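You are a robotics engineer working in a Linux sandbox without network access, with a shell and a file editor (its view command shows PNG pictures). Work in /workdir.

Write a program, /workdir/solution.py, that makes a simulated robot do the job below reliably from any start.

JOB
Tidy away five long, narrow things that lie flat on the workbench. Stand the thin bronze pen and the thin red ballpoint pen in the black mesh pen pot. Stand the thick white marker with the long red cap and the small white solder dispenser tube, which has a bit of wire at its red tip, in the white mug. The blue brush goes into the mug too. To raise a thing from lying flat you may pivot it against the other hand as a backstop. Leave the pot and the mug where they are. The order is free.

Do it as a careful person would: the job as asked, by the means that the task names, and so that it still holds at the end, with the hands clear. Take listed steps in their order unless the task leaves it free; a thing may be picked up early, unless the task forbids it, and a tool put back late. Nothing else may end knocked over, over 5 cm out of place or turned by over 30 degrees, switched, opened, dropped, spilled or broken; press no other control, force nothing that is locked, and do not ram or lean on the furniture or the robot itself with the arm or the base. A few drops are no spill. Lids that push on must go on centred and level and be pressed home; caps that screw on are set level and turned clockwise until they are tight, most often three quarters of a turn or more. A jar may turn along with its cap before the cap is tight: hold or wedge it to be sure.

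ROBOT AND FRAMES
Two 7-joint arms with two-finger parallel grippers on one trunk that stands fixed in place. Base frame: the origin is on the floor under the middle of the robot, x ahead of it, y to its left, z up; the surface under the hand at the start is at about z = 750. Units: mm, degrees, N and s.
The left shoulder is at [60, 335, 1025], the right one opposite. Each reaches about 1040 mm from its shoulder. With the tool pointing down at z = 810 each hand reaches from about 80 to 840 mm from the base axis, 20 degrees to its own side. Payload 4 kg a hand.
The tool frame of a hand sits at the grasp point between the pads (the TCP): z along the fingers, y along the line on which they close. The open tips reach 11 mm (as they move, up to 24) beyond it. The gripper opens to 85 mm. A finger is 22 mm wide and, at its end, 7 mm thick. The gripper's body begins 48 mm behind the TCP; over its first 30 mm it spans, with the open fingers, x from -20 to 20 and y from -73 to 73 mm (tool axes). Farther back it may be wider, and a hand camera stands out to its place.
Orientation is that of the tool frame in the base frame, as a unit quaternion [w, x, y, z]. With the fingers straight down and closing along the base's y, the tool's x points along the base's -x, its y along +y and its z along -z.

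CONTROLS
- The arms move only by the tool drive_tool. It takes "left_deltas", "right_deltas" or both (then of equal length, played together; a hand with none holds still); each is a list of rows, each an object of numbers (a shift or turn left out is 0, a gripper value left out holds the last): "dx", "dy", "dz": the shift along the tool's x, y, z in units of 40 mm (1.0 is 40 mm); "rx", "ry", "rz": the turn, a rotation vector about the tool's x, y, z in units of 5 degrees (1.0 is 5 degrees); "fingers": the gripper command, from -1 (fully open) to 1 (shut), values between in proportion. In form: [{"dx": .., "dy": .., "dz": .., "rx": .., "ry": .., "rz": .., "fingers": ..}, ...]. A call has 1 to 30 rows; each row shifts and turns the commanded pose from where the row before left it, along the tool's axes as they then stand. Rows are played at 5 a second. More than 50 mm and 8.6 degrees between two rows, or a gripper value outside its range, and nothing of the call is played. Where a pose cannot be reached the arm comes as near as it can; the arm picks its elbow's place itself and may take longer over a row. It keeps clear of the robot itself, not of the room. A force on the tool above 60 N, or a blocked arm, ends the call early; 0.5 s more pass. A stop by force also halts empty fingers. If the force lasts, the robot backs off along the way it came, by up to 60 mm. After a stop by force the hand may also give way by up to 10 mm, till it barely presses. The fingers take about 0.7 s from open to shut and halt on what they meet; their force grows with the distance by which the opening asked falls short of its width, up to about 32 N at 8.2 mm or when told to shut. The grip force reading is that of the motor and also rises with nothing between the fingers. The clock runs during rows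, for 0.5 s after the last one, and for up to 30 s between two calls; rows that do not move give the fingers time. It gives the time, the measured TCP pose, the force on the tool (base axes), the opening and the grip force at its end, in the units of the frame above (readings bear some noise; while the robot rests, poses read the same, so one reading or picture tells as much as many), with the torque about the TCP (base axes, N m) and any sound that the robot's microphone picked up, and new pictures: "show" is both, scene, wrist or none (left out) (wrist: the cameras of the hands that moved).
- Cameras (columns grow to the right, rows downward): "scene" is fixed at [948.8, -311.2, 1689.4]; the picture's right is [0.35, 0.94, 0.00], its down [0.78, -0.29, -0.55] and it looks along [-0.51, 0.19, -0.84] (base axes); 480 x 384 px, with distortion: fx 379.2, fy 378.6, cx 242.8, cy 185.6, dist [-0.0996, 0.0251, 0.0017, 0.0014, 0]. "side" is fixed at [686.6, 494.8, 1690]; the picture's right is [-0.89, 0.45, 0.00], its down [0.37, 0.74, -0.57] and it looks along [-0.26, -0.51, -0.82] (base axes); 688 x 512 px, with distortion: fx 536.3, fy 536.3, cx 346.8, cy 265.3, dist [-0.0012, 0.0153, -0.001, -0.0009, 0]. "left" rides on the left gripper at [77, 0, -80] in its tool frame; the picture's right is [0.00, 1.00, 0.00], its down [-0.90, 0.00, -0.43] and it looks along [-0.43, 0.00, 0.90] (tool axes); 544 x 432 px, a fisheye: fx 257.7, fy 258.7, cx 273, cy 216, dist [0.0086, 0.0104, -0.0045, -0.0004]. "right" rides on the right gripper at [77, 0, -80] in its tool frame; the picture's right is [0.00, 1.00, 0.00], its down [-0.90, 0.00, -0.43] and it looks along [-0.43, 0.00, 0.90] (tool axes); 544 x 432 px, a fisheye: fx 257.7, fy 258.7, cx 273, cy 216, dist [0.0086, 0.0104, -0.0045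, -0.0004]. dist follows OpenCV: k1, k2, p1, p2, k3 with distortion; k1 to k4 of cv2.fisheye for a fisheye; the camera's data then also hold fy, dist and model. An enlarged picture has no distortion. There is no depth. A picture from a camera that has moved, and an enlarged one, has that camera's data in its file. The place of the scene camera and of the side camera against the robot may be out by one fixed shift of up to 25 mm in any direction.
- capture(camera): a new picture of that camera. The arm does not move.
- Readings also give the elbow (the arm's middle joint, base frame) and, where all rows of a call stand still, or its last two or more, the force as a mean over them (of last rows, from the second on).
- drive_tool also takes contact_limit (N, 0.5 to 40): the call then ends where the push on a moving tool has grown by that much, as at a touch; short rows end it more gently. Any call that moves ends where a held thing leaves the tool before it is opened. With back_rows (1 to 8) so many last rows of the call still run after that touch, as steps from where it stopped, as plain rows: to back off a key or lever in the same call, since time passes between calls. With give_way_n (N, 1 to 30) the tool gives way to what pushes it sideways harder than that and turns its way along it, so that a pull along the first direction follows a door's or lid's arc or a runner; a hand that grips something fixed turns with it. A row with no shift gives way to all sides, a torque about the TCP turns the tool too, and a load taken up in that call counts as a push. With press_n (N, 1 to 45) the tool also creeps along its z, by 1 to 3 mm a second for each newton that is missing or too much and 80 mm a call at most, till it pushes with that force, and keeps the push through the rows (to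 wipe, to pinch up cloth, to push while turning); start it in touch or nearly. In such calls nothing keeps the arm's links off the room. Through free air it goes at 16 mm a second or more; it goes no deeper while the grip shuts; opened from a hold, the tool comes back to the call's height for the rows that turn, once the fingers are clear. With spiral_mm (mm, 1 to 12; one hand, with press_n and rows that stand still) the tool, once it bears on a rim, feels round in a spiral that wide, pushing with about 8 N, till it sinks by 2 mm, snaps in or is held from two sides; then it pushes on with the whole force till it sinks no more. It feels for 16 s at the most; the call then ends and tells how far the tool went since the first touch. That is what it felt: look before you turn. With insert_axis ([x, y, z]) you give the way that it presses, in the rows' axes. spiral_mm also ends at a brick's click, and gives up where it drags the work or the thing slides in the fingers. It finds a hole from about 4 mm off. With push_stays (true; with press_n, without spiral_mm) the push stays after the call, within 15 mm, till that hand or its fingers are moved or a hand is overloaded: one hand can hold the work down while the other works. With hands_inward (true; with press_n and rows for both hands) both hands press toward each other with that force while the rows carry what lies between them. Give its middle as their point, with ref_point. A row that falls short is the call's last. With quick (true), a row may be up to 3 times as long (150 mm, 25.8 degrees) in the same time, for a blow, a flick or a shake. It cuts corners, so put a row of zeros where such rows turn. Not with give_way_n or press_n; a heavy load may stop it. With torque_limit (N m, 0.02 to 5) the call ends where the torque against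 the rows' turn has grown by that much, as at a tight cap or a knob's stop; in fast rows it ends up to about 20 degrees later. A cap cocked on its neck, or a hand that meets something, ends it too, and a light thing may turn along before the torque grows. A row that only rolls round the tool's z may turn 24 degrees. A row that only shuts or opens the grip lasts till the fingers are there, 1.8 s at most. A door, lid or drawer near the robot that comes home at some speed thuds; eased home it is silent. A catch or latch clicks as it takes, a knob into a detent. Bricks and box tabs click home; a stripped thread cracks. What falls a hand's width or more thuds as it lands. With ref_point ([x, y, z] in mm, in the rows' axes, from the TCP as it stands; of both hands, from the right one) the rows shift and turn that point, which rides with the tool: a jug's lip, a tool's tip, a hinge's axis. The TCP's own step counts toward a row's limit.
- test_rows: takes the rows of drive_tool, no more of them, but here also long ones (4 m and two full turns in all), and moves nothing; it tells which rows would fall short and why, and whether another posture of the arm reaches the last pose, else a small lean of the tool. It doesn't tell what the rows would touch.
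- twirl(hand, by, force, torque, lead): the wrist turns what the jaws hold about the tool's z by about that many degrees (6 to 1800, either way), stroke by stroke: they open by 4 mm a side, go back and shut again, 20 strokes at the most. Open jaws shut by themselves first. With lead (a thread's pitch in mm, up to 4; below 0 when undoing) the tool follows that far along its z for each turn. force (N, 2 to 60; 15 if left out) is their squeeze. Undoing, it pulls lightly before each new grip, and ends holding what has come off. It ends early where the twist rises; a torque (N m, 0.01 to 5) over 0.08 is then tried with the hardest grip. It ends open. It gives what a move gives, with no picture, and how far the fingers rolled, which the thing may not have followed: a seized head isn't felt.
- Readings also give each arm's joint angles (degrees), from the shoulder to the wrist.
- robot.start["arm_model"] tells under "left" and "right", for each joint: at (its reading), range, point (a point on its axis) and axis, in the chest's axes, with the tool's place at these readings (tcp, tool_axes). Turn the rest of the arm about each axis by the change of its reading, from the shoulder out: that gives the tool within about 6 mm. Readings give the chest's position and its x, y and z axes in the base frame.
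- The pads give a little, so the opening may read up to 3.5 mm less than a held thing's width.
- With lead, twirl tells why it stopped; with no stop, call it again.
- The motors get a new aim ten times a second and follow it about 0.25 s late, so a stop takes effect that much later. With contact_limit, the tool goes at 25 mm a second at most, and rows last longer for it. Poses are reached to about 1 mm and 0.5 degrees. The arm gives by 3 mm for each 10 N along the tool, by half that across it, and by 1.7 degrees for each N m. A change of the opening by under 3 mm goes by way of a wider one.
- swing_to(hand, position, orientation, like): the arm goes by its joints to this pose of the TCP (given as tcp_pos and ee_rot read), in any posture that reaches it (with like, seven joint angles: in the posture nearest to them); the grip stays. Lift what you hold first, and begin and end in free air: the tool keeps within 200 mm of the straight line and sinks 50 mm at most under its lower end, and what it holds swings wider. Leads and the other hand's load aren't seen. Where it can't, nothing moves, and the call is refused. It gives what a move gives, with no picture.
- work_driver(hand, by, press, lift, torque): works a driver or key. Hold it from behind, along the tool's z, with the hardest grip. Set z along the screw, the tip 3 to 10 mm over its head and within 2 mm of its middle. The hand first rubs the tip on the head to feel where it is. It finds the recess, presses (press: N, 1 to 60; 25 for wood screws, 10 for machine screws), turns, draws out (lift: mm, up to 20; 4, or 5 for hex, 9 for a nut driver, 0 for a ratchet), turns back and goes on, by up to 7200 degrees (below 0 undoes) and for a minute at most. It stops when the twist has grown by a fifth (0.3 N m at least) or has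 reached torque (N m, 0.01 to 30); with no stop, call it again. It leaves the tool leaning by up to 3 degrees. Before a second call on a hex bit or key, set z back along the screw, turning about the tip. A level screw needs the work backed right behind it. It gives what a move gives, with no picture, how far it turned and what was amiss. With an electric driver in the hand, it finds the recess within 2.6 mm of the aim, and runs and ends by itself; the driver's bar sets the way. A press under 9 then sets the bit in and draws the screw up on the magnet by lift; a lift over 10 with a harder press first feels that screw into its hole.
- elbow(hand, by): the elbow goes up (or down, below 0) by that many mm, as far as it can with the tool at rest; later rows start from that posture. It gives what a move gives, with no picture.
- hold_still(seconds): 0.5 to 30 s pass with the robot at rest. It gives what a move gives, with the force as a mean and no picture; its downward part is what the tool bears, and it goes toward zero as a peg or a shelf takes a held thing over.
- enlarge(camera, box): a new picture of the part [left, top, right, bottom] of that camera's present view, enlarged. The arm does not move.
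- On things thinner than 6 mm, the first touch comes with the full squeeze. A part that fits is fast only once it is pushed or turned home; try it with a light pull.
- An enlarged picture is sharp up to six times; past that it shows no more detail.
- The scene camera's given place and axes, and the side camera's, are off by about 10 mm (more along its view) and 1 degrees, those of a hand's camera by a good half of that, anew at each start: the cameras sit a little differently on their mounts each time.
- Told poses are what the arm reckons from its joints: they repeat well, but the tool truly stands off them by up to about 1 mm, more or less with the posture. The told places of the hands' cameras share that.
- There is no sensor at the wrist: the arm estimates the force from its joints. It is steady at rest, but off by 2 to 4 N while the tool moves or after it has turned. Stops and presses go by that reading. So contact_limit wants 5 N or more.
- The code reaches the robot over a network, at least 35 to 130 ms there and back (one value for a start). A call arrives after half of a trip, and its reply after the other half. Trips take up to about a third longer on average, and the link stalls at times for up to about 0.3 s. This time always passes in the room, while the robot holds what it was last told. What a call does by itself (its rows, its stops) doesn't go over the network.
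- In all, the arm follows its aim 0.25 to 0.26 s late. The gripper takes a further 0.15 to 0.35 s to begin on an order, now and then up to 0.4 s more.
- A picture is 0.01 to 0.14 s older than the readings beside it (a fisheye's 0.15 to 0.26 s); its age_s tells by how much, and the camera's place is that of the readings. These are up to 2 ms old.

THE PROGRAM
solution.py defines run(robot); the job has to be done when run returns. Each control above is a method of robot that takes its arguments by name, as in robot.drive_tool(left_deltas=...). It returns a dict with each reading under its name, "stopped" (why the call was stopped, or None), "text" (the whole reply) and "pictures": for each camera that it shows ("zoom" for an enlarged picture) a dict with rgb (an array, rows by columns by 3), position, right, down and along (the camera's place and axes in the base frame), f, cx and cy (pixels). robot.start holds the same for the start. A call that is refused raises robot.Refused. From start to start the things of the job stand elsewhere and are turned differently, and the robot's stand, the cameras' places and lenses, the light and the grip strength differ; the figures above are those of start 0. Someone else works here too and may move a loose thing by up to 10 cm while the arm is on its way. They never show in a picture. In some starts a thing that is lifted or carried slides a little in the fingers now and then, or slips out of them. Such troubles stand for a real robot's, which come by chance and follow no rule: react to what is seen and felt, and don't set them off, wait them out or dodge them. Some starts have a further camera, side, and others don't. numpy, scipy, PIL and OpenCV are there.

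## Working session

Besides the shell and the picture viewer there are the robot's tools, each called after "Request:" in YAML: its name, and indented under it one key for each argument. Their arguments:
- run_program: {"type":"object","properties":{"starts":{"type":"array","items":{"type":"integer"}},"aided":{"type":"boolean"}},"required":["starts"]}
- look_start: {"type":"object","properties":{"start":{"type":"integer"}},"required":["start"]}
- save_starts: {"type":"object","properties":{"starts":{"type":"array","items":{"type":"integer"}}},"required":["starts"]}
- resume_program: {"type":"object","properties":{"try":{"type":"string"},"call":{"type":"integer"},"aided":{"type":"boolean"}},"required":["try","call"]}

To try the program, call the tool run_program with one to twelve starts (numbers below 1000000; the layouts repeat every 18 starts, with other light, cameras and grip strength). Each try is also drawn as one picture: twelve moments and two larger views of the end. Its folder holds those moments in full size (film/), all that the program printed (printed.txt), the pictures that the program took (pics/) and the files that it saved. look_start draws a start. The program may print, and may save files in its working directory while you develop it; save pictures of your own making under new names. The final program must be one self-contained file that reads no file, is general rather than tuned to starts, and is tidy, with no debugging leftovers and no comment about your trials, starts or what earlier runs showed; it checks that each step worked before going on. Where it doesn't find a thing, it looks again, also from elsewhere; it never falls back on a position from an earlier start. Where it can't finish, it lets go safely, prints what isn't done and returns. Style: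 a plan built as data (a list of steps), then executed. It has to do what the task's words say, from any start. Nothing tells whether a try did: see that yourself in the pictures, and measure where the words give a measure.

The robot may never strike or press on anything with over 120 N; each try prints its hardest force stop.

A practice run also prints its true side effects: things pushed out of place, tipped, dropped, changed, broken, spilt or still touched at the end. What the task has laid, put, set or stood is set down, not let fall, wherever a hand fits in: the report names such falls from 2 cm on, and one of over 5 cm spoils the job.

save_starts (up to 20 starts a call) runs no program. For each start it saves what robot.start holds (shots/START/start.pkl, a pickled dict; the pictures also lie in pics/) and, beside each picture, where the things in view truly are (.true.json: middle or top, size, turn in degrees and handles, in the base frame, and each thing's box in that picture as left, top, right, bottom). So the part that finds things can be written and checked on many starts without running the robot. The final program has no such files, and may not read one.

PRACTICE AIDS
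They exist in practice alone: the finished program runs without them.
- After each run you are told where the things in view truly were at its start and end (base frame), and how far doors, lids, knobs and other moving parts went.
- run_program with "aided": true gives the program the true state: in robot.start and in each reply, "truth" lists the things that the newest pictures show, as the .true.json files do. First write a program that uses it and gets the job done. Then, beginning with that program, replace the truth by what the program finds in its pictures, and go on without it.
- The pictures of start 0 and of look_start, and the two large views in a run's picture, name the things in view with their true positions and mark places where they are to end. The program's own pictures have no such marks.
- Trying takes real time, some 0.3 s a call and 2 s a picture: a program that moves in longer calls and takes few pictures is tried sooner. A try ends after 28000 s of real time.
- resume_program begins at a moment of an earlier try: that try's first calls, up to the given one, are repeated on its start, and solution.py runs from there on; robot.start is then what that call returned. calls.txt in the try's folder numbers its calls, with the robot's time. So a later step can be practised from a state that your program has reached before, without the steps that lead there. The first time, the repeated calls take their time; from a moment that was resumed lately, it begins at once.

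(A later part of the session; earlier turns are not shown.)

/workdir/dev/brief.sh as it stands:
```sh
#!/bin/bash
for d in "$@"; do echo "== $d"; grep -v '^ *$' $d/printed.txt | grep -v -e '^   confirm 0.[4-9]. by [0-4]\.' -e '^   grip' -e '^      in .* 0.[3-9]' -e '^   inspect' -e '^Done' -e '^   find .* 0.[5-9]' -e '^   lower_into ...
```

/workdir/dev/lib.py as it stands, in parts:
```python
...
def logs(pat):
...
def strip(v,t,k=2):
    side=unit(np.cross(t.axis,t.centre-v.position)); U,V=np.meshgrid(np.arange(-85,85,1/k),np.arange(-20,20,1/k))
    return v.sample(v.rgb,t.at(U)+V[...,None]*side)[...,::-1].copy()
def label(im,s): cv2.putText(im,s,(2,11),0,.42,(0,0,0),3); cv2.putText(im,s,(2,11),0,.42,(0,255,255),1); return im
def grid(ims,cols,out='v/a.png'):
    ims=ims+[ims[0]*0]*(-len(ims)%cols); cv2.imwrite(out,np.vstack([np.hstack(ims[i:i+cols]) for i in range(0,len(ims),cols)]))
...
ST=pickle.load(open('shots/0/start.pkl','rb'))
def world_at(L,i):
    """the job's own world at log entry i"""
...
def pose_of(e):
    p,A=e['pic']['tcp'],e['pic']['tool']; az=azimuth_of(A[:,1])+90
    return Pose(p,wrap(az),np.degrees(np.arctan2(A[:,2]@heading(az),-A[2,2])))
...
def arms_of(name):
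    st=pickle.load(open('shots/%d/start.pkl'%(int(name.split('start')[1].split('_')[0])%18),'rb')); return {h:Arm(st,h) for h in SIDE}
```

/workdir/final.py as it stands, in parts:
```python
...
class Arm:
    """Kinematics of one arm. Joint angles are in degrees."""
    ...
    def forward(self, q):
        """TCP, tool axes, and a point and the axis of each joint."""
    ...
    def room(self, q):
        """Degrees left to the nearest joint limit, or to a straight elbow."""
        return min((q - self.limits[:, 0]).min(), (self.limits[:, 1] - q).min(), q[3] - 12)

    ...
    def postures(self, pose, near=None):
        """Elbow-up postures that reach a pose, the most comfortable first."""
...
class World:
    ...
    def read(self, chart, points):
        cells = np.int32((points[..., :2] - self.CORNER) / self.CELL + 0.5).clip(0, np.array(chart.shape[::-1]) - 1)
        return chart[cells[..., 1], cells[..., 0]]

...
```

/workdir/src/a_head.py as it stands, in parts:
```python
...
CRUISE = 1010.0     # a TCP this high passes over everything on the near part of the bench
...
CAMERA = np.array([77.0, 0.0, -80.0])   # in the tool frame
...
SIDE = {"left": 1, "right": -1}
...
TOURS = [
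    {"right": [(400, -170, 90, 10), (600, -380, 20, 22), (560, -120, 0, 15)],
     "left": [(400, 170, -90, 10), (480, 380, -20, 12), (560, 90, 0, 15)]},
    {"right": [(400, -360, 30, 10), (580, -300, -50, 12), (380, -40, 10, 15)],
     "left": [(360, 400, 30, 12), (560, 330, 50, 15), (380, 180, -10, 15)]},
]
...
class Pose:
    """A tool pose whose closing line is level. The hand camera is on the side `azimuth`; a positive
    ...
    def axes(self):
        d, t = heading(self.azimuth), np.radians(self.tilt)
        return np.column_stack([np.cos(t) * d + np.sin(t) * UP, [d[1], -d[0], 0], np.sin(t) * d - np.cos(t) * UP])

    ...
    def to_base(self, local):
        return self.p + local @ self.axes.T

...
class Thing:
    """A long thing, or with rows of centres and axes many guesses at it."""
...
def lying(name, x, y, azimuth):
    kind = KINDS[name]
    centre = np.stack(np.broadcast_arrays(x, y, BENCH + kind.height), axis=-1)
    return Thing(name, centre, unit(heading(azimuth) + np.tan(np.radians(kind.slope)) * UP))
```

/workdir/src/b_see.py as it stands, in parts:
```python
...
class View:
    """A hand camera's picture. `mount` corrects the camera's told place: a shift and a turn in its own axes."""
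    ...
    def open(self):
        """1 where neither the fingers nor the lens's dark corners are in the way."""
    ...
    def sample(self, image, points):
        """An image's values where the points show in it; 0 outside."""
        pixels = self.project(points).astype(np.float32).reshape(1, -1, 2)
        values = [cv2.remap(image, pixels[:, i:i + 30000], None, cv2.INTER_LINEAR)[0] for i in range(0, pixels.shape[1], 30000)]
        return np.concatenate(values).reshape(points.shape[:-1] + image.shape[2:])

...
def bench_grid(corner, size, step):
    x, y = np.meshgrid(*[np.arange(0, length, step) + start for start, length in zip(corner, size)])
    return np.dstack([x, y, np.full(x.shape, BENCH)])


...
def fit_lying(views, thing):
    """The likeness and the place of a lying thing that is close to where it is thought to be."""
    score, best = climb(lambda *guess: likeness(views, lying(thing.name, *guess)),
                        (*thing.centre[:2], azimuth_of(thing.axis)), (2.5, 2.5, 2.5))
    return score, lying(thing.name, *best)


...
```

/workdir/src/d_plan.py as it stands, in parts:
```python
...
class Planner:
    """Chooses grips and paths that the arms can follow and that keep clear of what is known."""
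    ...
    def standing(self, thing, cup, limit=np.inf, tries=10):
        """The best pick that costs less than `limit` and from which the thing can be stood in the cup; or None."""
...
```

Request:
run_program:
  starts: [2,6,8,12]
  aided: true

```text
start 2: the program ran to its end; ended at 1265 s after 635 calls; force stops 0; side effects: none; picture: runs/012_start2/film.png
truly, at the start (base frame, mm): bronze pen middle [713.0, -430.0, 755.0], turned -43.0 degrees; pen pot middle [576.0, 39.0, 799.0], turned 7.0 degrees; pen middle [355.0, 73.0, 755.0], turned -78.0 degrees; antistatic brush middle [565.0, 235.0, 756.0], turned -46.0 degrees; mug middle [519.0, -89.0, 799.0], turned -85.0 degrees; marker pen middle [429.0, 255.0, 759.0], turned 125.0 degrees; solder wire dispenser middle [498.0, 140.0, 758.0], turned -90.0 degrees; red hook-up wire middle [518.0, -286.0, 784.0]; blue hook-up wire middle [513.0, -284.0, 782.0]; black hook-up wire middle [520.0, -287.0, 781.0]; orange hook-up wire middle [525.0, -288.0, 778.0]; black test probe middle [460.0, -267.0, 756.0], turned -85.0 degrees; teal hook-up wire middle [528.0, -289.0, 775.0]; red test probe middle [431.0, -280.0, 756.0], turned -87.0 degrees; leather desk pad middle [524.0, -138.0, 751.0], turned -179.0 degrees; debug adapter middle [566.0, -213.0, 766.0], turned 180.0 degrees
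truly, at the end (base frame, mm): bronze pen middle [579.0, 38.0, 808.0], turned -131.0 degrees; pen pot middle [577.0, 38.0, 799.0], turned 7.0 degrees; pen middle [584.0, 22.0, 817.0], turned -99.0 degrees; antistatic brush middle [498.0, 74.0, 756.0], turned 80.0 degrees; mug middle [519.0, -89.0, 799.0], turned -85.0 degrees; marker pen middle [518.0, -87.0, 826.0], turned 101.0 degrees; solder wire dispenser middle [513.0, -49.0, 820.0], turned -52.0 degrees; probe needle seven middle [417.0, -491.0, 789.0], slid to -0.0 (shut 0.0, open 12.0); probe needle six middle [433.0, -495.0, 790.0], slid to -0.0 (shut 0.0, open 12.0); red test lead middle [402.0, -626.0, 759.0]; probe needle five middle [441.0, -494.0, 789.0], slid to -0.0 (shut 0.0, open 12.0); probe needle three middle [470.0, -506.0, 790.0], slid to 0.0 (shut 0.0, open 4.0); needle post seven middle [431.0, -454.0, 787.0], turned to 0.0 degrees (shut 0.0, open 25.0); test lead clip middle [486.0, -515.0, 797.0], turned 176.0 degrees; needle post six middle [445.0, -455.0, 787.0], turned to 0.0 degrees (shut 0.0, open 25.0); probe needle two middle [488.0, -506.0, 790.0], slid to 0.0 (shut 0.0, open 4.0)
truly, parts that move: needle post one turns from 0 (shut) to 9 (open) degrees: 0 at the start, 0 to 0 on the way, 0 at the end; ribbon cable turns from 0 (shut) to 80 (open) degrees: 0.1 at the start, 0.1 to 0.2 on the way, 0.1 at the end; ribbon cable turns from 0 (shut) to 80 (open) degrees: -0.1 at the start, -0.2 to -0.1 on the way, -0.2 at the end; ribbon cable turns from 0 (shut) to 80 (open) degrees: -0.2 at the start, -0.2 to -0.2 on the way, -0.2 at the end; ribbon cable turns from 0 (shut) to 80 (open) degrees: -0 at the start, -0 to -0 on the way, 0 at the end; ribbon cable turns from 0 (shut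) to 80 (open) degrees: -0 at the start, -0 to -0 on the way, 0 at the end; ribbon cable turns from 0 (shut) to 80 (open) degrees: 0 at the start, 0 to 0 on the way, 0 at the end; ribbon cable turns from 0 (shut) to 80 (open) degrees: 0 at the start, -0.1 to 0 on the way, -0.1 at the end

start 6: the program ran to its end; ended at 1209 s after 600 calls; force stops 0; side effects: brush was dropped, not set down; picture: runs/012_start6/film.png
truly, at the start (base frame, mm): bronze pen middle [713.0, -430.0, 755.0], turned -43.0 degrees; pen pot middle [456.0, 55.0, 799.0], turned 87.0 degrees; pen middle [357.0, 125.0, 755.0], turned 111.0 degrees; antistatic brush middle [597.0, 103.0, 756.0], turned 92.0 degrees; mug middle [446.0, -138.0, 799.0], turned -99.0 degrees; marker pen middle [363.0, 331.0, 759.0], turned 74.0 degrees; solder wire dispenser middle [498.0, 140.0, 758.0], turned -90.0 degrees; red hook-up wire middle [518.0, -286.0, 784.0]; blue hook-up wire middle [513.0, -284.0, 782.0]; black hook-up wire middle [520.0, -287.0, 781.0]; orange hook-up wire middle [525.0, -288.0, 778.0]; black test probe middle [460.0, -267.0, 756.0], turned -85.0 degrees; teal hook-up wire middle [528.0, -289.0, 775.0]; red test probe middle [431.0, -280.0, 756.0], turned -87.0 degrees; debug adapter middle [566.0, -213.0, 766.0], turned 180.0 degrees; circuit board middle [486.0, -366.0, 786.0], turned 177.0 degrees
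truly, at the end (base frame, mm): bronze pen middle [462.0, 51.0, 809.0], turned 39.0 degrees; pen pot middle [457.0, 54.0, 799.0], turned 87.0 degrees; pen middle [442.0, 38.0, 822.0], turned 46.0 degrees; antistatic brush middle [407.0, -45.0, 757.0], turned -155.0 degrees; mug middle [446.0, -138.0, 799.0], turned -99.0 degrees; marker pen middle [432.0, -134.0, 826.0], turned -113.0 degrees; solder wire dispenser middle [469.0, -112.0, 819.0], turned -80.0 degrees; probe needle seven middle [417.0, -491.0, 789.0], slid to -0.0 (shut 0.0, open 12.0); probe needle six middle [433.0, -495.0, 790.0], slid to -0.0 (shut 0.0, open 12.0); red test lead middle [402.0, -626.0, 759.0]; probe needle five middle [441.0, -494.0, 789.0], slid to -0.0 (shut 0.0, open 12.0); probe needle three middle [470.0, -506.0, 790.0], slid to 0.0 (shut 0.0, open 4.0); needle post seven middle [431.0, -454.0, 787.0], turned to 0.0 degrees (shut 0.0, open 25.0); test lead clip middle [486.0, -515.0, 797.0], turned 176.0 degrees; needle post six middle [445.0, -455.0, 787.0], turned to 0.0 degrees (shut 0.0, open 25.0); probe needle two middle [488.0, -506.0, 790.0], slid to 0.0 (shut 0.0, open 4.0)
truly, parts that move: ribbon cable turns from 0 (shut) to 80 (open) degrees: -0 at the start, -0.2 to -0 on the way, -0 at the end; needle point one turns from 0 (shut) to -6 (open) degrees: 0.2 at the start, 0.2 to 0.2 on the way, 0.2 at the end; needle point two turns from 0 (shut) to -6 (open) degrees: 0.2 at the start, 0.2 to 0.2 on the way, 0.2 at the end; needle point three turns from 0 (shut) to -6 (open) degrees: 0.2 at the start, 0.2 to 0.2 on the way, 0.2 at the end; needle post one turns from 0 (shut) to 9 (open) degrees: 0 at the start, 0 to 0 on the way, 0 at the end; ribbon cable turns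 from 0 (shut) to 80 (open) degrees: 0.1 at the start, 0.1 to 0.2 on the way, 0.2 at the end; ribbon cable turns from 0 (shut) to 80 (open) degrees: -0.1 at the start, -0.1 to -0.1 on the way, -0.1 at the end; ribbon cable turns from 0 (shut) to 80 (open) degrees: -0 at the start, -0 to -0 on the way, -0 at the end

start 8: the program ran to its end; ended at 624 s after 311 calls; force stops 0; side effects: none; picture: runs/012_start8/film.png
truly, at the start (base frame, mm): bronze pen middle [713.0, -430.0, 755.0], turned -43.0 degrees; pen pot middle [498.0, 21.0, 799.0], turned 6.0 degrees; pen middle [375.0, 60.0, 755.0], turned -90.0 degrees; antistatic brush middle [536.0, 460.0, 756.0], turned 20.0 degrees; mug middle [439.0, -144.0, 799.0], turned -21.0 degrees; marker pen middle [393.0, 341.0, 759.0], turned 43.0 degrees; solder wire dispenser middle [498.0, 140.0, 758.0], turned -90.0 degrees; red hook-up wire middle [518.0, -286.0, 784.0]; blue hook-up wire middle [513.0, -284.0, 782.0]; leather desk pad middle [524.0, -138.0, 751.0], turned -179.0 degrees; black hook-up wire middle [520.0, -287.0, 781.0]; orange hook-up wire middle [525.0, -288.0, 778.0]; debug adapter middle [566.0, -213.0, 766.0], turned 180.0 degrees; black test probe middle [460.0, -267.0, 756.0], turned -85.0 degrees; teal hook-up wire middle [528.0, -289.0, 775.0]; ribbon cable middle [564.0, -237.0, 766.0], turned to -0.0 degrees (shut 0.0, open 80.0)
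truly, at the end (base frame, mm): bronze pen middle [713.0, -430.0, 755.0], turned -43.0 degrees; pen pot middle [499.0, 19.0, 799.0], turned 7.0 degrees; pen middle [375.0, 60.0, 755.0], turned -90.0 degrees; antistatic brush middle [538.0, 453.0, 756.0], turned 7.0 degrees; mug middle [439.0, -144.0, 799.0], turned -21.0 degrees; marker pen middle [504.0, 6.0, 819.0], turned -35.0 degrees; solder wire dispenser middle [421.0, -139.0, 821.0], turned -144.0 degrees; sensor board middle [720.0, 470.0, 756.0], turned -96.0 degrees; controller board middle [720.0, 600.0, 758.0], turned -83.0 degrees; soldering iron cord middle [707.0, 233.0, 757.0]; soldering iron middle [828.0, 362.0, 794.0], turned -90.0 degrees; probe needle seven middle [417.0, -491.0, 789.0], slid to -0.0 (shut 0.0, open 12.0); fume extractor switch middle [853.0, 437.0, 883.0], turned to -12.0 degrees (shut -12.0, open 12.0); probe needle six middle [433.0, -495.0, 790.0], slid to -0.0 (shut 0.0, open 12.0); red test lead middle [402.0, -626.0, 759.0]; probe needle five middle [441.0, -494.0, 789.0], slid to -0.0 (shut 0.0, open 12.0)
truly, parts that move: ribbon cable turns from 0 (shut) to 80 (open) degrees: -0 at the start, -0 to -0 on the way, -0 at the end; needle point one turns from 0 (shut) to -6 (open) degrees: 0.2 at the start, 0.2 to 0.2 on the way, 0.2 at the end; needle point two turns from 0 (shut) to -6 (open) degrees: 0.2 at the start, 0.2 to 0.2 on the way, 0.2 at the end; needle post one turns from 0 (shut) to 9 (open) degrees: 0 at the start, 0 to 0 on the way, 0 at the end; ribbon cable turns from 0 (shut) to 80 (open) degrees: 0.1 at the start, 0.1 to 0.2 on the way, 0.2 at the end; ribbon cable turns from 0 (shut) to 80 (open) degrees: -0.1 at the start, -0.1 to -0.1 on the way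, -0.1 at the end; ribbon cable turns from 0 (shut) to 80 (open) degrees: -0.2 at the start, -0.2 to -0.2 on the way, -0.2 at the end; ribbon cable turns from 0 (shut) to 80 (open) degrees: -0 at the start, -0 to -0 on the way, -0 at the end

start 12: the program ran to its end; ended at 1138 s after 555 calls; force stops 0; side effects: none; picture: runs/012_start12/film.png
truly, at the start (base frame, mm): bronze pen middle [763.0, -430.0, 755.0], turned -43.0 degrees; pen pot middle [576.0, 51.0, 799.0], turned -38.0 degrees; pen middle [425.0, 38.0, 755.0], turned 131.0 degrees; antistatic brush middle [523.0, 446.0, 756.0], turned -117.0 degrees; mug middle [652.0, -77.0, 799.0], turned 16.0 degrees; marker pen middle [440.0, 230.0, 759.0], turned -90.0 degrees; solder wire dispenser middle [548.0, 140.0, 758.0], turned -90.0 degrees; cartridge fuse middle [695.0, 100.0, 753.0], turned -11.0 degrees; soldering iron cord middle [771.0, 262.0, 757.0]; cartridge fuse middle [695.0, 50.0, 753.0], turned -11.0 degrees
truly, at the end (base frame, mm): bronze pen middle [592.0, 40.0, 818.0], turned 107.0 degrees; pen pot middle [567.0, 41.0, 799.0], turned -41.0 degrees; pen middle [550.0, 56.0, 817.0], turned 40.0 degrees; antistatic brush middle [588.0, 73.0, 817.0], turned 154.0 degrees; mug middle [652.0, -77.0, 799.0], turned 16.0 degrees; marker pen middle [560.0, 41.0, 815.0], turned -148.0 degrees; solder wire dispenser middle [587.0, 104.0, 758.0], turned -79.0 degrees; probe needle seven middle [467.0, -491.0, 789.0], slid to -0.0 (shut 0.0, open 12.0); red test lead middle [452.0, -626.0, 759.0]; probe needle six middle [483.0, -495.0, 790.0], slid to -0.0 (shut 0.0, open 12.0); space key middle [315.0, -792.0, 763.0], slid to -0.0 (shut 0.0, open 2.0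); probe needle five middle [491.0, -494.0, 789.0], slid to -0.0 (shut 0.0, open 12.0); altgr key middle [259.0, -800.0, 763.0], slid to -0.0 (shut 0.0, open 2.0); menu key middle [240.0, -802.0, 763.0], slid to -0.0 (shut 0.0, open 2.0); alt key middle [374.0, -784.0, 763.0], slid to -0.0 (shut 0.0, open 2.0); n key middle [304.0, -814.0, 765.0], slid to -0.0 (shut 0.0, open 2.0)
truly, parts that move: needle post one turns from 0 (shut) to 9 (open) degrees: 0 at the start, 0 to 0 on the way, 0 at the end; needle post two turns from 0 (shut) to 25 (open) degrees: 0 at the start, 0 to 0 on the way, 0 at the end; needle post three turns from 0 (shut) to 25 (open) degrees: 0 at the start, 0 to 0 on the way, 0 at the end; probe needle four slides from 0 (shut) to 12 (open) mm: 0 at the start, 0 to 0 on the way, 0 at the end; ribbon cable turns from 0 (shut) to 80 (open) degrees: -0 at the start, -0 to -0 on the way, -0 at the end; ribbon cable turns from 0 (shut) to 80 (open) degrees: 0 at the start, 0 to 0 on the way, 0 at the end; needle post seven turns from 0 (shut) to 25 (open) degrees: 0 at the start, 0 to 0 on the way, 0 at the end; needle post six turns from 0 (shut) to 25 (open) degrees: 0 at the start, 0 to 0 on the way, 0 at the end
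```

```bash
cd /workdir; sed -i 's/| cut -c1-130/| grep -v -e "^   confirm 0.[3-9]. by [0-4]\\." -e "LAY" -e "^   down .* lane [1-3][0-9]" -e SOUND | cut -c1-140/' dev/brief.sh; dev/brief.sh runs/012_start{2,6,8,12}
```

```text
== runs/012_start2
[47] call 24 TAKE solder tube left place -24 top 1 tilt 0 az 180 cost 0
[96] TESTDROP solder tube [474.  139.2 803. ] 0
Trying again: the solder tube is not in the fingers
[144] call 68 TAKE solder tube left place -24 top 1 tilt 0 az 25 cost 0
[194] call 88 TAKE solder tube right place 7 top 1 tilt 52 az 90 cost 7
[260] call 130 TAKE marker left place -38 top -1 tilt 44 az 125 cost 6
   confirm 0.02 by 0.0 [ 33.7 -61.5   0. ]
Trying again: the marker is not where it was
[358] call 174 TAKE marker left place -38 top -1 tilt 52 az 125 cost 3
[411] TESTDROP marker [497.3  -5.9 975.2] -21
Trying again: the marker is not in the fingers
[467] call 224 TAKE marker left place -38 top -1 tilt 52 az -68 cost 3
   down az 105 lean 0 foot [  3. -17. 760.] lane 4.0 hand 11.3
      in marker 0.26 lean 3 [-0.3 -0.2  1.4]
[550] call 268 TAKE brush left place -42 top -1 tilt 52 az -46 cost 3
[585] TESTDROP brush [553.1  73.6 979.2] -7
Trying again: the brush is not in the fingers
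   find brush 0.33 [ 416.3 -406.7] 87 [ -81.7 -480.7    4. ]
   find bronze pen 0.47 [ 714.9 -427.8] 47 [1.9 2.2 0. ]
   find brush 0.33 [ 415.9 -408.7] 86 [ -82.1 -482.7    4. ]
      in brush 0.15 lean 32 [   3.8 -142.8   64.4]
      in brush 0.15 lean 29 [   1.5 -143.9   66.2]
The step ('stand', 'brush', 'mug') broke off: the brush was not found
[703] call 349 TAKE red pen right place 36 top 1 tilt 52 az 102 cost 8
[757] TESTDROP red pen [516.8  41.1 972.3] -18
Trying again: the red pen is not in the fingers
   find brush 0.32 [ 416.7 -402.1] 87 [ -81.3 -476.1    4. ]
   find red pen 0.47 [568.2 -36.8] -57 [ 3.2 -2.8 -2. ]
   find bronze pen 0.49 [ 715.3 -427.9] -133 [2.3 2.1 0. ]
   find brush 0.32 [ 416.2 -408.2] 86 [ -81.8 -482.2    4. ]
[841] call 416 TAKE red pen right place 44 top 1 tilt 44 az 123 cost 24
[906] call 455 TAKE bronze pen right place 0 top 1 tilt 0 az 47 cost 6
[939] TESTDROP bronze pen [ 740.2 -442.   860. ] 0
Trying again: the bronze pen is not in the fingers
   find brush 0.32 [ 416.4 -406.5] 87 [ -81.6 -480.5    4. ]
   find bronze pen 0.48 [ 740.3 -439.5] 91 [-0.7  5.5  0. ]
   find brush 0.31 [ 416.2 -403.7] 87 [ -81.8 -477.7    4. ]
[1027] call 515 TAKE bronze pen right place 32 top 1 tilt 44 az -89 cost 6
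   confirm 0.52 by 8.3 [-0.1 -2.7  0. ]
   down az 150 lean 7 foot [-15.   5. 755.] lane 6.4 hand 5.9
   find brush 0.32 [ 416.7 -407.3] 87 [ -81.3 -481.3    4. ]
   find brush 0.31 [ 416.3 -407.5] 86 [ -81.7 -481.5    4. ]
      in brush 0.10 lean 25 [  -0.9 -156.9   68.5]
      in brush 0.10 lean 29 [   2.6 -156.    66.2]
The step ('stand', 'brush', 'mug') broke off: the brush was not found
Not done: the brush is not put away.
END [1265] calls 635 cpu 227
== runs/012_start6
[44] call 24 TAKE solder tube left place 4 top 1 tilt 28 az 179 cost 14
[89] TESTDROP solder tube [531.  167.1 803. ] 28
Trying again: the solder tube is not in the fingers
[135] call 65 TAKE solder tube left place 7 top 1 tilt 44 az -118 cost 3
   confirm 0.02 by 0.0 [ 23.9 -57.3   0. ]
Trying again: the solder tube is not where it was
[217] call 102 TAKE solder tube left place 7 top 1 tilt 52 az -114 cost 0
[289] call 141 TAKE marker left place 38 top 1 tilt 52 az -107 cost 0
[318] TESTDROP marker [397.2 265.8 889.9] 41
Trying again: the marker is not in the fingers
[365] call 184 TAKE marker left place 38 top 1 tilt 52 az -82 cost 0
   lower_into mug 0.47 [ 1.7 -0.9] [ 1.1 -2.9]
   down az 45 lean 0 foot [-17. -14. 760.] lane 4.0 hand 10.4
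[447] call 227 TAKE brush left place 44 top 1 tilt 44 az -87 cost 3
[484] TESTDROP brush [501.9  -7.2 982.3] -13
Trying again: the brush is not in the fingers
   find brush 0.35 [ 415.  -407.6] 87 [   8.  -362.6    3. ]
   find brush 0.35 [ 414.7 -408.1] 86 [   7.7 -363.1    3. ]
      in brush 0.07 lean 29 [ 27.3 -63.2  65.2]
      in brush 0.07 lean 31 [ 28.7 -66.3  63.7]
The step ('stand', 'brush', 'mug') broke off: the brush was not found
[603] call 307 TAKE red pen left place 0 top 1 tilt 0 az -69 cost 0
[645] TESTDROP red pen [403.8 210.  800. ] 0
Trying again: the red pen is not in the fingers
   find brush 0.36 [ 415. -406.] 87 [   8. -361.    3.]
   find red pen 0.44 [403.7 210.8] -108 [-1.3 -5.2 -1. ]
   find brush 0.36 [ 414.6 -409.5] 87 [   7.6 -364.5    3. ]
[754] call 375 TAKE red pen left place -36 top -1 tilt 52 az -108 cost 0
[815] call 414 TAKE bronze pen right place 0 top 1 tilt 0 az 47 cost 6
[860] TESTDROP bronze pen [ 760.2 -426.4  860. ] 0
Trying again: the bronze pen is not in the fingers
   find brush 0.34 [ 415.4 -406.8] 87 [   8.4 -361.8    3. ]
   find brush 0.35 [ 415.  -409.6] 86 [   8.  -364.6    3. ]
[954] call 480 TAKE bronze pen right place -32 top -1 tilt 44 az -54 cost 9
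      in marker 0.25 lean 3 [1.5 0.1 1.4]
   find brush 0.35 [ 415.1 -406.8] 87 [   8.1 -361.8    3. ]
   find brush 0.34 [ 414.9 -408.1] 87 [   7.9 -363.1    3. ]
      in brush 0.05 lean 17 [ 28.7 -99.4  71.1]
      in brush 0.05 lean 14 [  29.3 -100.1   71.7]
The step ('stand', 'brush', 'mug') broke off: the brush was not found
Not done: the brush is not put away.
END [1208] calls 600 cpu 234
== runs/012_start8
   find brush 0.46 [530.5 458.1] 19 [-5.5 -1.9  4. ]
[89] call 45 TAKE solder tube left place -24 top 1 tilt 0 az 180 cost 0
[129] TESTDROP solder tube [534.6 172.9 803. ] 0
Trying again: the solder tube is not in the fingers
   find brush 0.44 [536.1 460.3] 20 [0.1 0.3 4. ]
[226] call 110 TAKE solder tube left place 7 top 1 tilt 44 az -79 cost 3
   lower_into mug 0.45 [-1.5  1.7] [-0.1 -0.1]
[285] call 147 TAKE marker left place 38 top 1 tilt 52 az -138 cost 0
[323] TESTDROP marker [480.9  60.6 978.8] 1
Trying again: the marker is not in the fingers
   find marker 0.17 [525.2 -18.8] -42 [ 21.2 -24.8 -60. ]
   find brush 0.45 [535.1 459.8] 20 [-0.9 -0.2  4. ]
   find marker 0.14 [ 520.8 -440.7] 106 [  16.8 -446.7  -60. ]
      in marker 0.04 lean 12 [ -82.6 -149.7    7. ]
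      in marker 0.04 lean 6 [ -72.3 -150.     8.2]
The step ('stand', 'marker', 'mug') broke off: the marker was not found
[441] call 226 TAKE brush left place -20 top 1 tilt 0 az -160 cost 0
[475] TESTDROP brush [543.4 451.6 805. ] 0
Trying again: the brush is not in the fingers
   find marker 0.17 [525.3 -18.7] -42 [ 21.3 -24.7 -60. ]
   find brush 0.44 [539.7 454.1] 7 [1.7 0.1 4. ]
   find marker 0.13 [525.4 -18.9] -42 [ 21.4 -24.9 -60. ]
[584] call 293 TAKE brush left place -42 top -1 tilt 36 az 7 cost 25
Trying again: there is no way into the mug for the brush
The step ('stand', 'brush', 'mug') broke off: there is no clear way for the left hand
The step ('stand', 'red pen', 'pot') broke off: there is no clear way for the left hand
The step ('stand', 'bronze pen', 'pot') broke off: there is no clear way for the left hand
The step ('check',) broke off: there is no clear way for the left hand
The step ('stand', 'solder tube', 'mug') broke off: there is no clear way for the left hand
The step ('stand', 'marker', 'mug') broke off: there is no clear way for the left hand
The step ('stand', 'brush', 'mug') broke off: there is no clear way for the left hand
The step ('stand', 'red pen', 'pot') broke off: there is no clear way for the left hand
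The step ('stand', 'bronze pen', 'pot') broke off: there is no clear way for the left hand
The step ('park', 'left') broke off: there is no clear way for the left hand
Not done: the marker is not put away.
Not done: the brush is not put away.
Not done: the red pen is not put away.
Not done: the bronze pen is not put away.
END [624] calls 311 cpu 108
== runs/012_start12
[47] call 24 TAKE solder tube left place -24 top 1 tilt 0 az 179 cost 0
[88] TESTDROP solder tube [544.9 150.1 803. ] 0
Trying again: the solder tube is not in the fingers
The step ('stand', 'solder tube', 'mug') broke off: there is no way to get at the solder tube
[132] call 65 TAKE marker left place 38 top 1 tilt 44 az 89 cost 3
[185] TESTDROP marker [570.4  23.8 975.4] -15
Trying again: the marker is not in the fingers
   find marker 0.28 [576.9 106.1] 15 [  8.9  64.1 -58. ]
   find marker 0.16 [594.3  14.2] -79 [ 26.3 -27.8 -58. ]
      in marker 0.00 lean 12 [  79.9 -110.2    9. ]
      in marker 0.00 lean 15 [  77.1 -105.1    8.3]
The step ('stand', 'marker', 'mug') broke off: the marker was not found
[307] call 149 TAKE brush left place 44 top 1 tilt 44 az 63 cost 3
[339] TESTDROP brush [594.6 103.8 983. ] -11
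Trying again: the brush is not in the fingers
   find marker 0.15 [602.8  18.5] -69 [ 34.8 -24.5 -58. ]
   find brush 0.28 [ 466.5 -405.4] 88 [-127.5 -499.4  -55. ]
   find solder tube 0.47 [584.5 105.4] 14 [-1.5 -0.6  0. ]
   find marker 0.16 [594.4  14.3] -79 [ 26.4 -28.7 -58. ]
   find brush 0.32 [ 465.5 -407.5] 87 [-128.5 -501.5  -55. ]
      in brush 0.11 lean 25 [  19.3 -171.4    9.1]
      in brush 0.11 lean 32 [  25.3 -174.4    5.3]
The step ('stand', 'brush', 'mug') broke off: the brush was not found
[471] call 230 TAKE red pen right place -36 top -1 tilt 52 az 130 cost 3
[512] TESTDROP red pen [447.7  31.5 930.1] 24
Trying again: the red pen is not in the fingers
   find marker 0.15 [ 566.7 -423.4] 85 [  -1.3 -466.4  -58. ]
   find brush 0.30 [ 466.5 -404.3] 88 [-127.5 -498.3  -55. ]
   find solder tube 0.47 [585.6 105.8] 14 [-0.4 -0.2  0. ]
   find marker 0.16 [ 565.8 -423.1] 86 [  -2.2 -466.1  -58. ]
   find brush 0.32 [ 465.8 -402.1] 87 [-128.2 -496.1  -55. ]
[606] call 298 TAKE red pen right place -36 top -1 tilt 44 az 134 cost 10
[675] call 336 TAKE bronze pen right place 14 top -1 tilt 14 az 47 cost 14
[714] TESTDROP bronze pen [ 764.8 -427.2  896.7] 14
Trying again: the bronze pen is not in the fingers
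   find marker 0.16 [ 566.6 -438.7] 102 [   1.6 -470.7  -56. ]
   find brush 0.27 [ 467.1 -401.3] 88 [-118.9 -490.3  -56. ]
   find solder tube 0.41 [585.  105.5] 13 [-1.  -0.5  0. ]
   find marker 0.13 [ 508.6 -337.3] -103 [ -56.4 -369.3  -56. ]
   find brush 0.31 [ 465.5 -407.2] 86 [-120.5 -496.2  -56. ]
   find solder tube 0.42 [585.  105.5] 13 [-1.  -0.5  0. ]
[808] call 398 TAKE bronze pen right place 14 top -1 tilt 14 az 31 cost 26
[865] call 416 TAKE bronze pen left place 32 top 1 tilt 52 az -90 cost 0
   find marker 0.16 [ 569.1 -431.5] 92 [   9.1 -472.5  -56. ]
   find brush 0.30 [ 466.5 -405.5] 88 [-121.5 -478.5  -57. ]
   find marker 0.17 [ 569.  -429.5] 93 [   9.  -470.5  -56. ]
   find brush 0.32 [ 466.5 -402.4] 87 [-121.5 -475.4  -57. ]
The step ('stand', 'solder tube', 'mug') broke off: there is no way to get at the solder tube
      in marker 0.00 lean 24 [  69.9 -104.9    6.6]
      in marker 0.00 lean 11 [  84.6 -100.8   11.4]
The step ('stand', 'marker', 'mug') broke off: the marker was not found
      in brush 0.10 lean 32 [  31.2 -157.1    3. ]
      in brush 0.11 lean 32 [  31.  -155.6    3.3]
The step ('stand', 'brush', 'mug') broke off: the brush was not found
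Not done: the marker is not put away.
Not done: the brush is not put away.
Not done: the solder tube is not put away.
END [1138] calls 555 cpu 241
```

```bash
cd /workdir; export OMP_NUM_THREADS=1; cat > dev/t30.py <<'E'
exec(open('dev/lib.py').read())
ims=[]
for pat,lo,hi in (('runs/012_start2',290,349),('runs/012_start6',250,307),('runs/012_start8',0,45)):
    name,L=next(logs(pat)); E=[e for e in L if e['tag']=='tour' and lo<=e['call']<=hi][:12]
    T=[t for e in E for t in e['truth'] if t['name']=='antistatic brush'][0]; t=lying('brush',*T['centre'][:2],T['yaw']); V=[e['view'] for e in E]
    print(name,T['centre'],T['yaw'],len(E),'all',fit_lying(V,t)[0],'first',fit_lying(V[:6],t)[0])
    V.sort(key=lambda v:np.linalg.norm(v.position-t.centre)/(v.sample(v.open,t.spine).mean()+.01))
    for v in V[:6]: ims.append(label(strip(v,t,2),f'{name[4:]} {fit_lying([v],t)[0]:.2f} d{np.linalg.norm(v.position-t.centre):.0f} open {v.sample(v.open,t.spine).mean():.1f}'))
grid(ims,3)
name,L=next(logs('runs/012_start8')); i=len(L)-1; e=L[i]; print(e['tag'],e['joints'],[ (x['tag'],x['joints']) for x in L[-3:-1]])
w=world_at(L,i); A=arms_of(name); P=Planner(A,w); arm=A['left']; p=pose_of(e); print(p, arm.forward(e['joints'])[2][3], arm.room(e['joints']))
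k=Thing('brush',*L[-3]['things']['brush']); w.things['brush']=k; pk=P.standing(k,'mug'); print(pk.posture,pk.cost,arm.forward(pk.posture)[2][3])
E
timeout 500 python dev/t30.py
```

```text
012_start2 [498.0, 74.0, 756.0] 80.0 12 all 0.10681299372547257 first 0.10438020870334794
012_start6 [407.0, -45.0, 757.0] -155.0 12 all 0.1153081862596801 first 0.10879186164981289
012_start8 [536.0, 460.0, 756.0] 20.0 12 all 0.5800374541269097 first 0.45049884453593536
lower_into [-57.3  57.6 -53.3 138.7 -37.  -47.6  64.3] [('confirm', array([-62.5,  31.4, -55.7, 135.6, -57. , -22.1,  73.4])), ('confirm', array([-58.8,  51.8, -55.8, 138.5, -42.3, -42.8,  66.2]))]
Pose(p=array([493.3, 447.5, 776.7]), azimuth=7.21632111031218, tilt=np.float64(35.70581127425874)) [ 243.9  630.8 1254.4] 6.300000000000011
[-54.2  26.1 -42.7 136.1 -39.2 -15.6  54.2] 25.0 [ 160.5  481.  1404.4]
```

View /workdir/v/a.png

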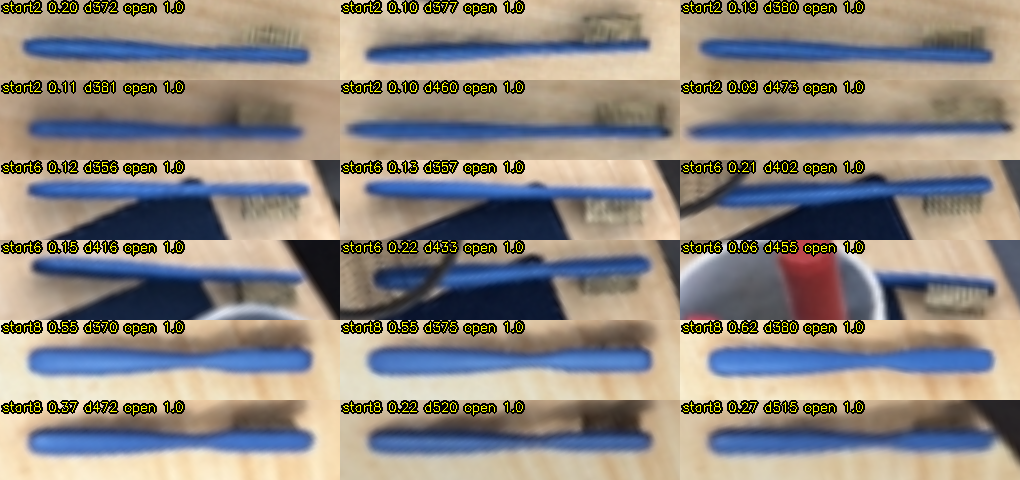

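```bash
cd /workdir; export OMP_NUM_THREADS=1; cat > dev/t31.py <<'E'
exec(open('dev/lib.py').read())
name,L=next(logs('runs/011_start16')); pic=L[0]['pic']; del L
base=View(pic,np.zeros(6)); mask=cv2.erode(base.open,np.ones((9,9)),borderValue=0); CA=np.array([pic[k] for k in('right','down','along')])@pic['tool']
G=bench_grid((280,-560),(580,1140),20.); A={h:Arm(ST,h) for h in SIDE}
def cover(x,y,az,tilt):
    p=Pose(np.array([x,y,CRUISE+20.]),az,tilt); ax=CA@p.axes.T
    v=View({**pic,'position':p.to_base(CAMERA),'right':ax[0],'down':ax[1],'along':ax[2]},np.zeros(6))
    d=np.linalg.norm(G-v.position,axis=2); return v.sample(mask,G)*np.minimum(1,330/d)**3
X,Y=G[...,0],G[...,1]
W=((X<740)&(Y>-220)&(Y<560))*1.+((X>600)&(Y<-330))*.8+.15
def value(C): 
    C=np.sort(C,axis=0); return (W*np.sqrt(C[-1]+.6*C[-2]+.2*C[-3]+1e-3).clip(0,1.02)).sum()/W.sum()
def show(T):
    C=np.sort([cover(*v) for h in T for v in T[h]],axis=0); print(value(C))
    for r in (C[-1])[::3,::2].T[::-1]: print(''.join(str(int(x*10)) for x in r[::-1]))
show(TOURS[0])
rng=np.random.default_rng(0)
def ok(h,v): return 360<=v[0]<=600 and -60<=SIDE[h]*v[1]<=460 and 0<=v[3]<=25 and -100<=SIDE[h]*v[2]<=60 and (lambda q:q and A[h].room(q[0])>14)(A[h].postures(Pose(np.array([v[0],v[1],CRUISE+20.]),v[2],v[3])))
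T={'right':[(400, -170, 90, 10), (600, -380, 20, 22), (560, -120, 0, 15)],'left':[(400, 170, -90, 10),(380,400,-60,10), (480, 380, -20, 12), (560, 90, 0, 15)]}
C={(h,i):cover(*v) for h in T for i,v in enumerate(T[h])}; best=value(list(C.values()))
for it in range(2500):
    h,i=list(C)[rng.integers(len(C))]; v=tuple(int(a) for a in np.array(T[h][i])+rng.integers(-3,4,4)*[10,10,10,2]); c=cover(*v); s=value(list({**C,(h,i):c}.values()))
    if s>best and ok(h,v): best=s; C[h,i]=c; T[h][i]=v
print(T); show(T)
E
timeout 500 python dev/t31.py
```

```text
0.9155305654899081
2222334443444444433
3333344444444445443
3344445554555555544
4444455555555555554
4555556665666566554
4566556666666566654
5566656666666566551
5666656665666555551
5666655655665555541
5566656666665545443
4566566666666544433
4555566666666543331
4455566666666543321
3444456666665543220
3333455655555443220
{'right': [(380, -150, 70, 0), (600, -440, 0, 4), (600, -180, 0, 1)], 'left': [(360, 200, -60, 4), (380, 460, -50, 0), (600, 360, 60, 0), (580, 120, -10, 1)]}
0.9866802985105525
1554433234123445554
1555455645566655655
5666556665667656665
6776567766677666766
6776667776677767776
6777667776677667776
6776667776677666666
6776566665566656665
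6676556656665555555
6777666666766544544
6777667767776544443
6777667767776543333
6776667767776543332
5666566666766543222
5565556656665433222
```

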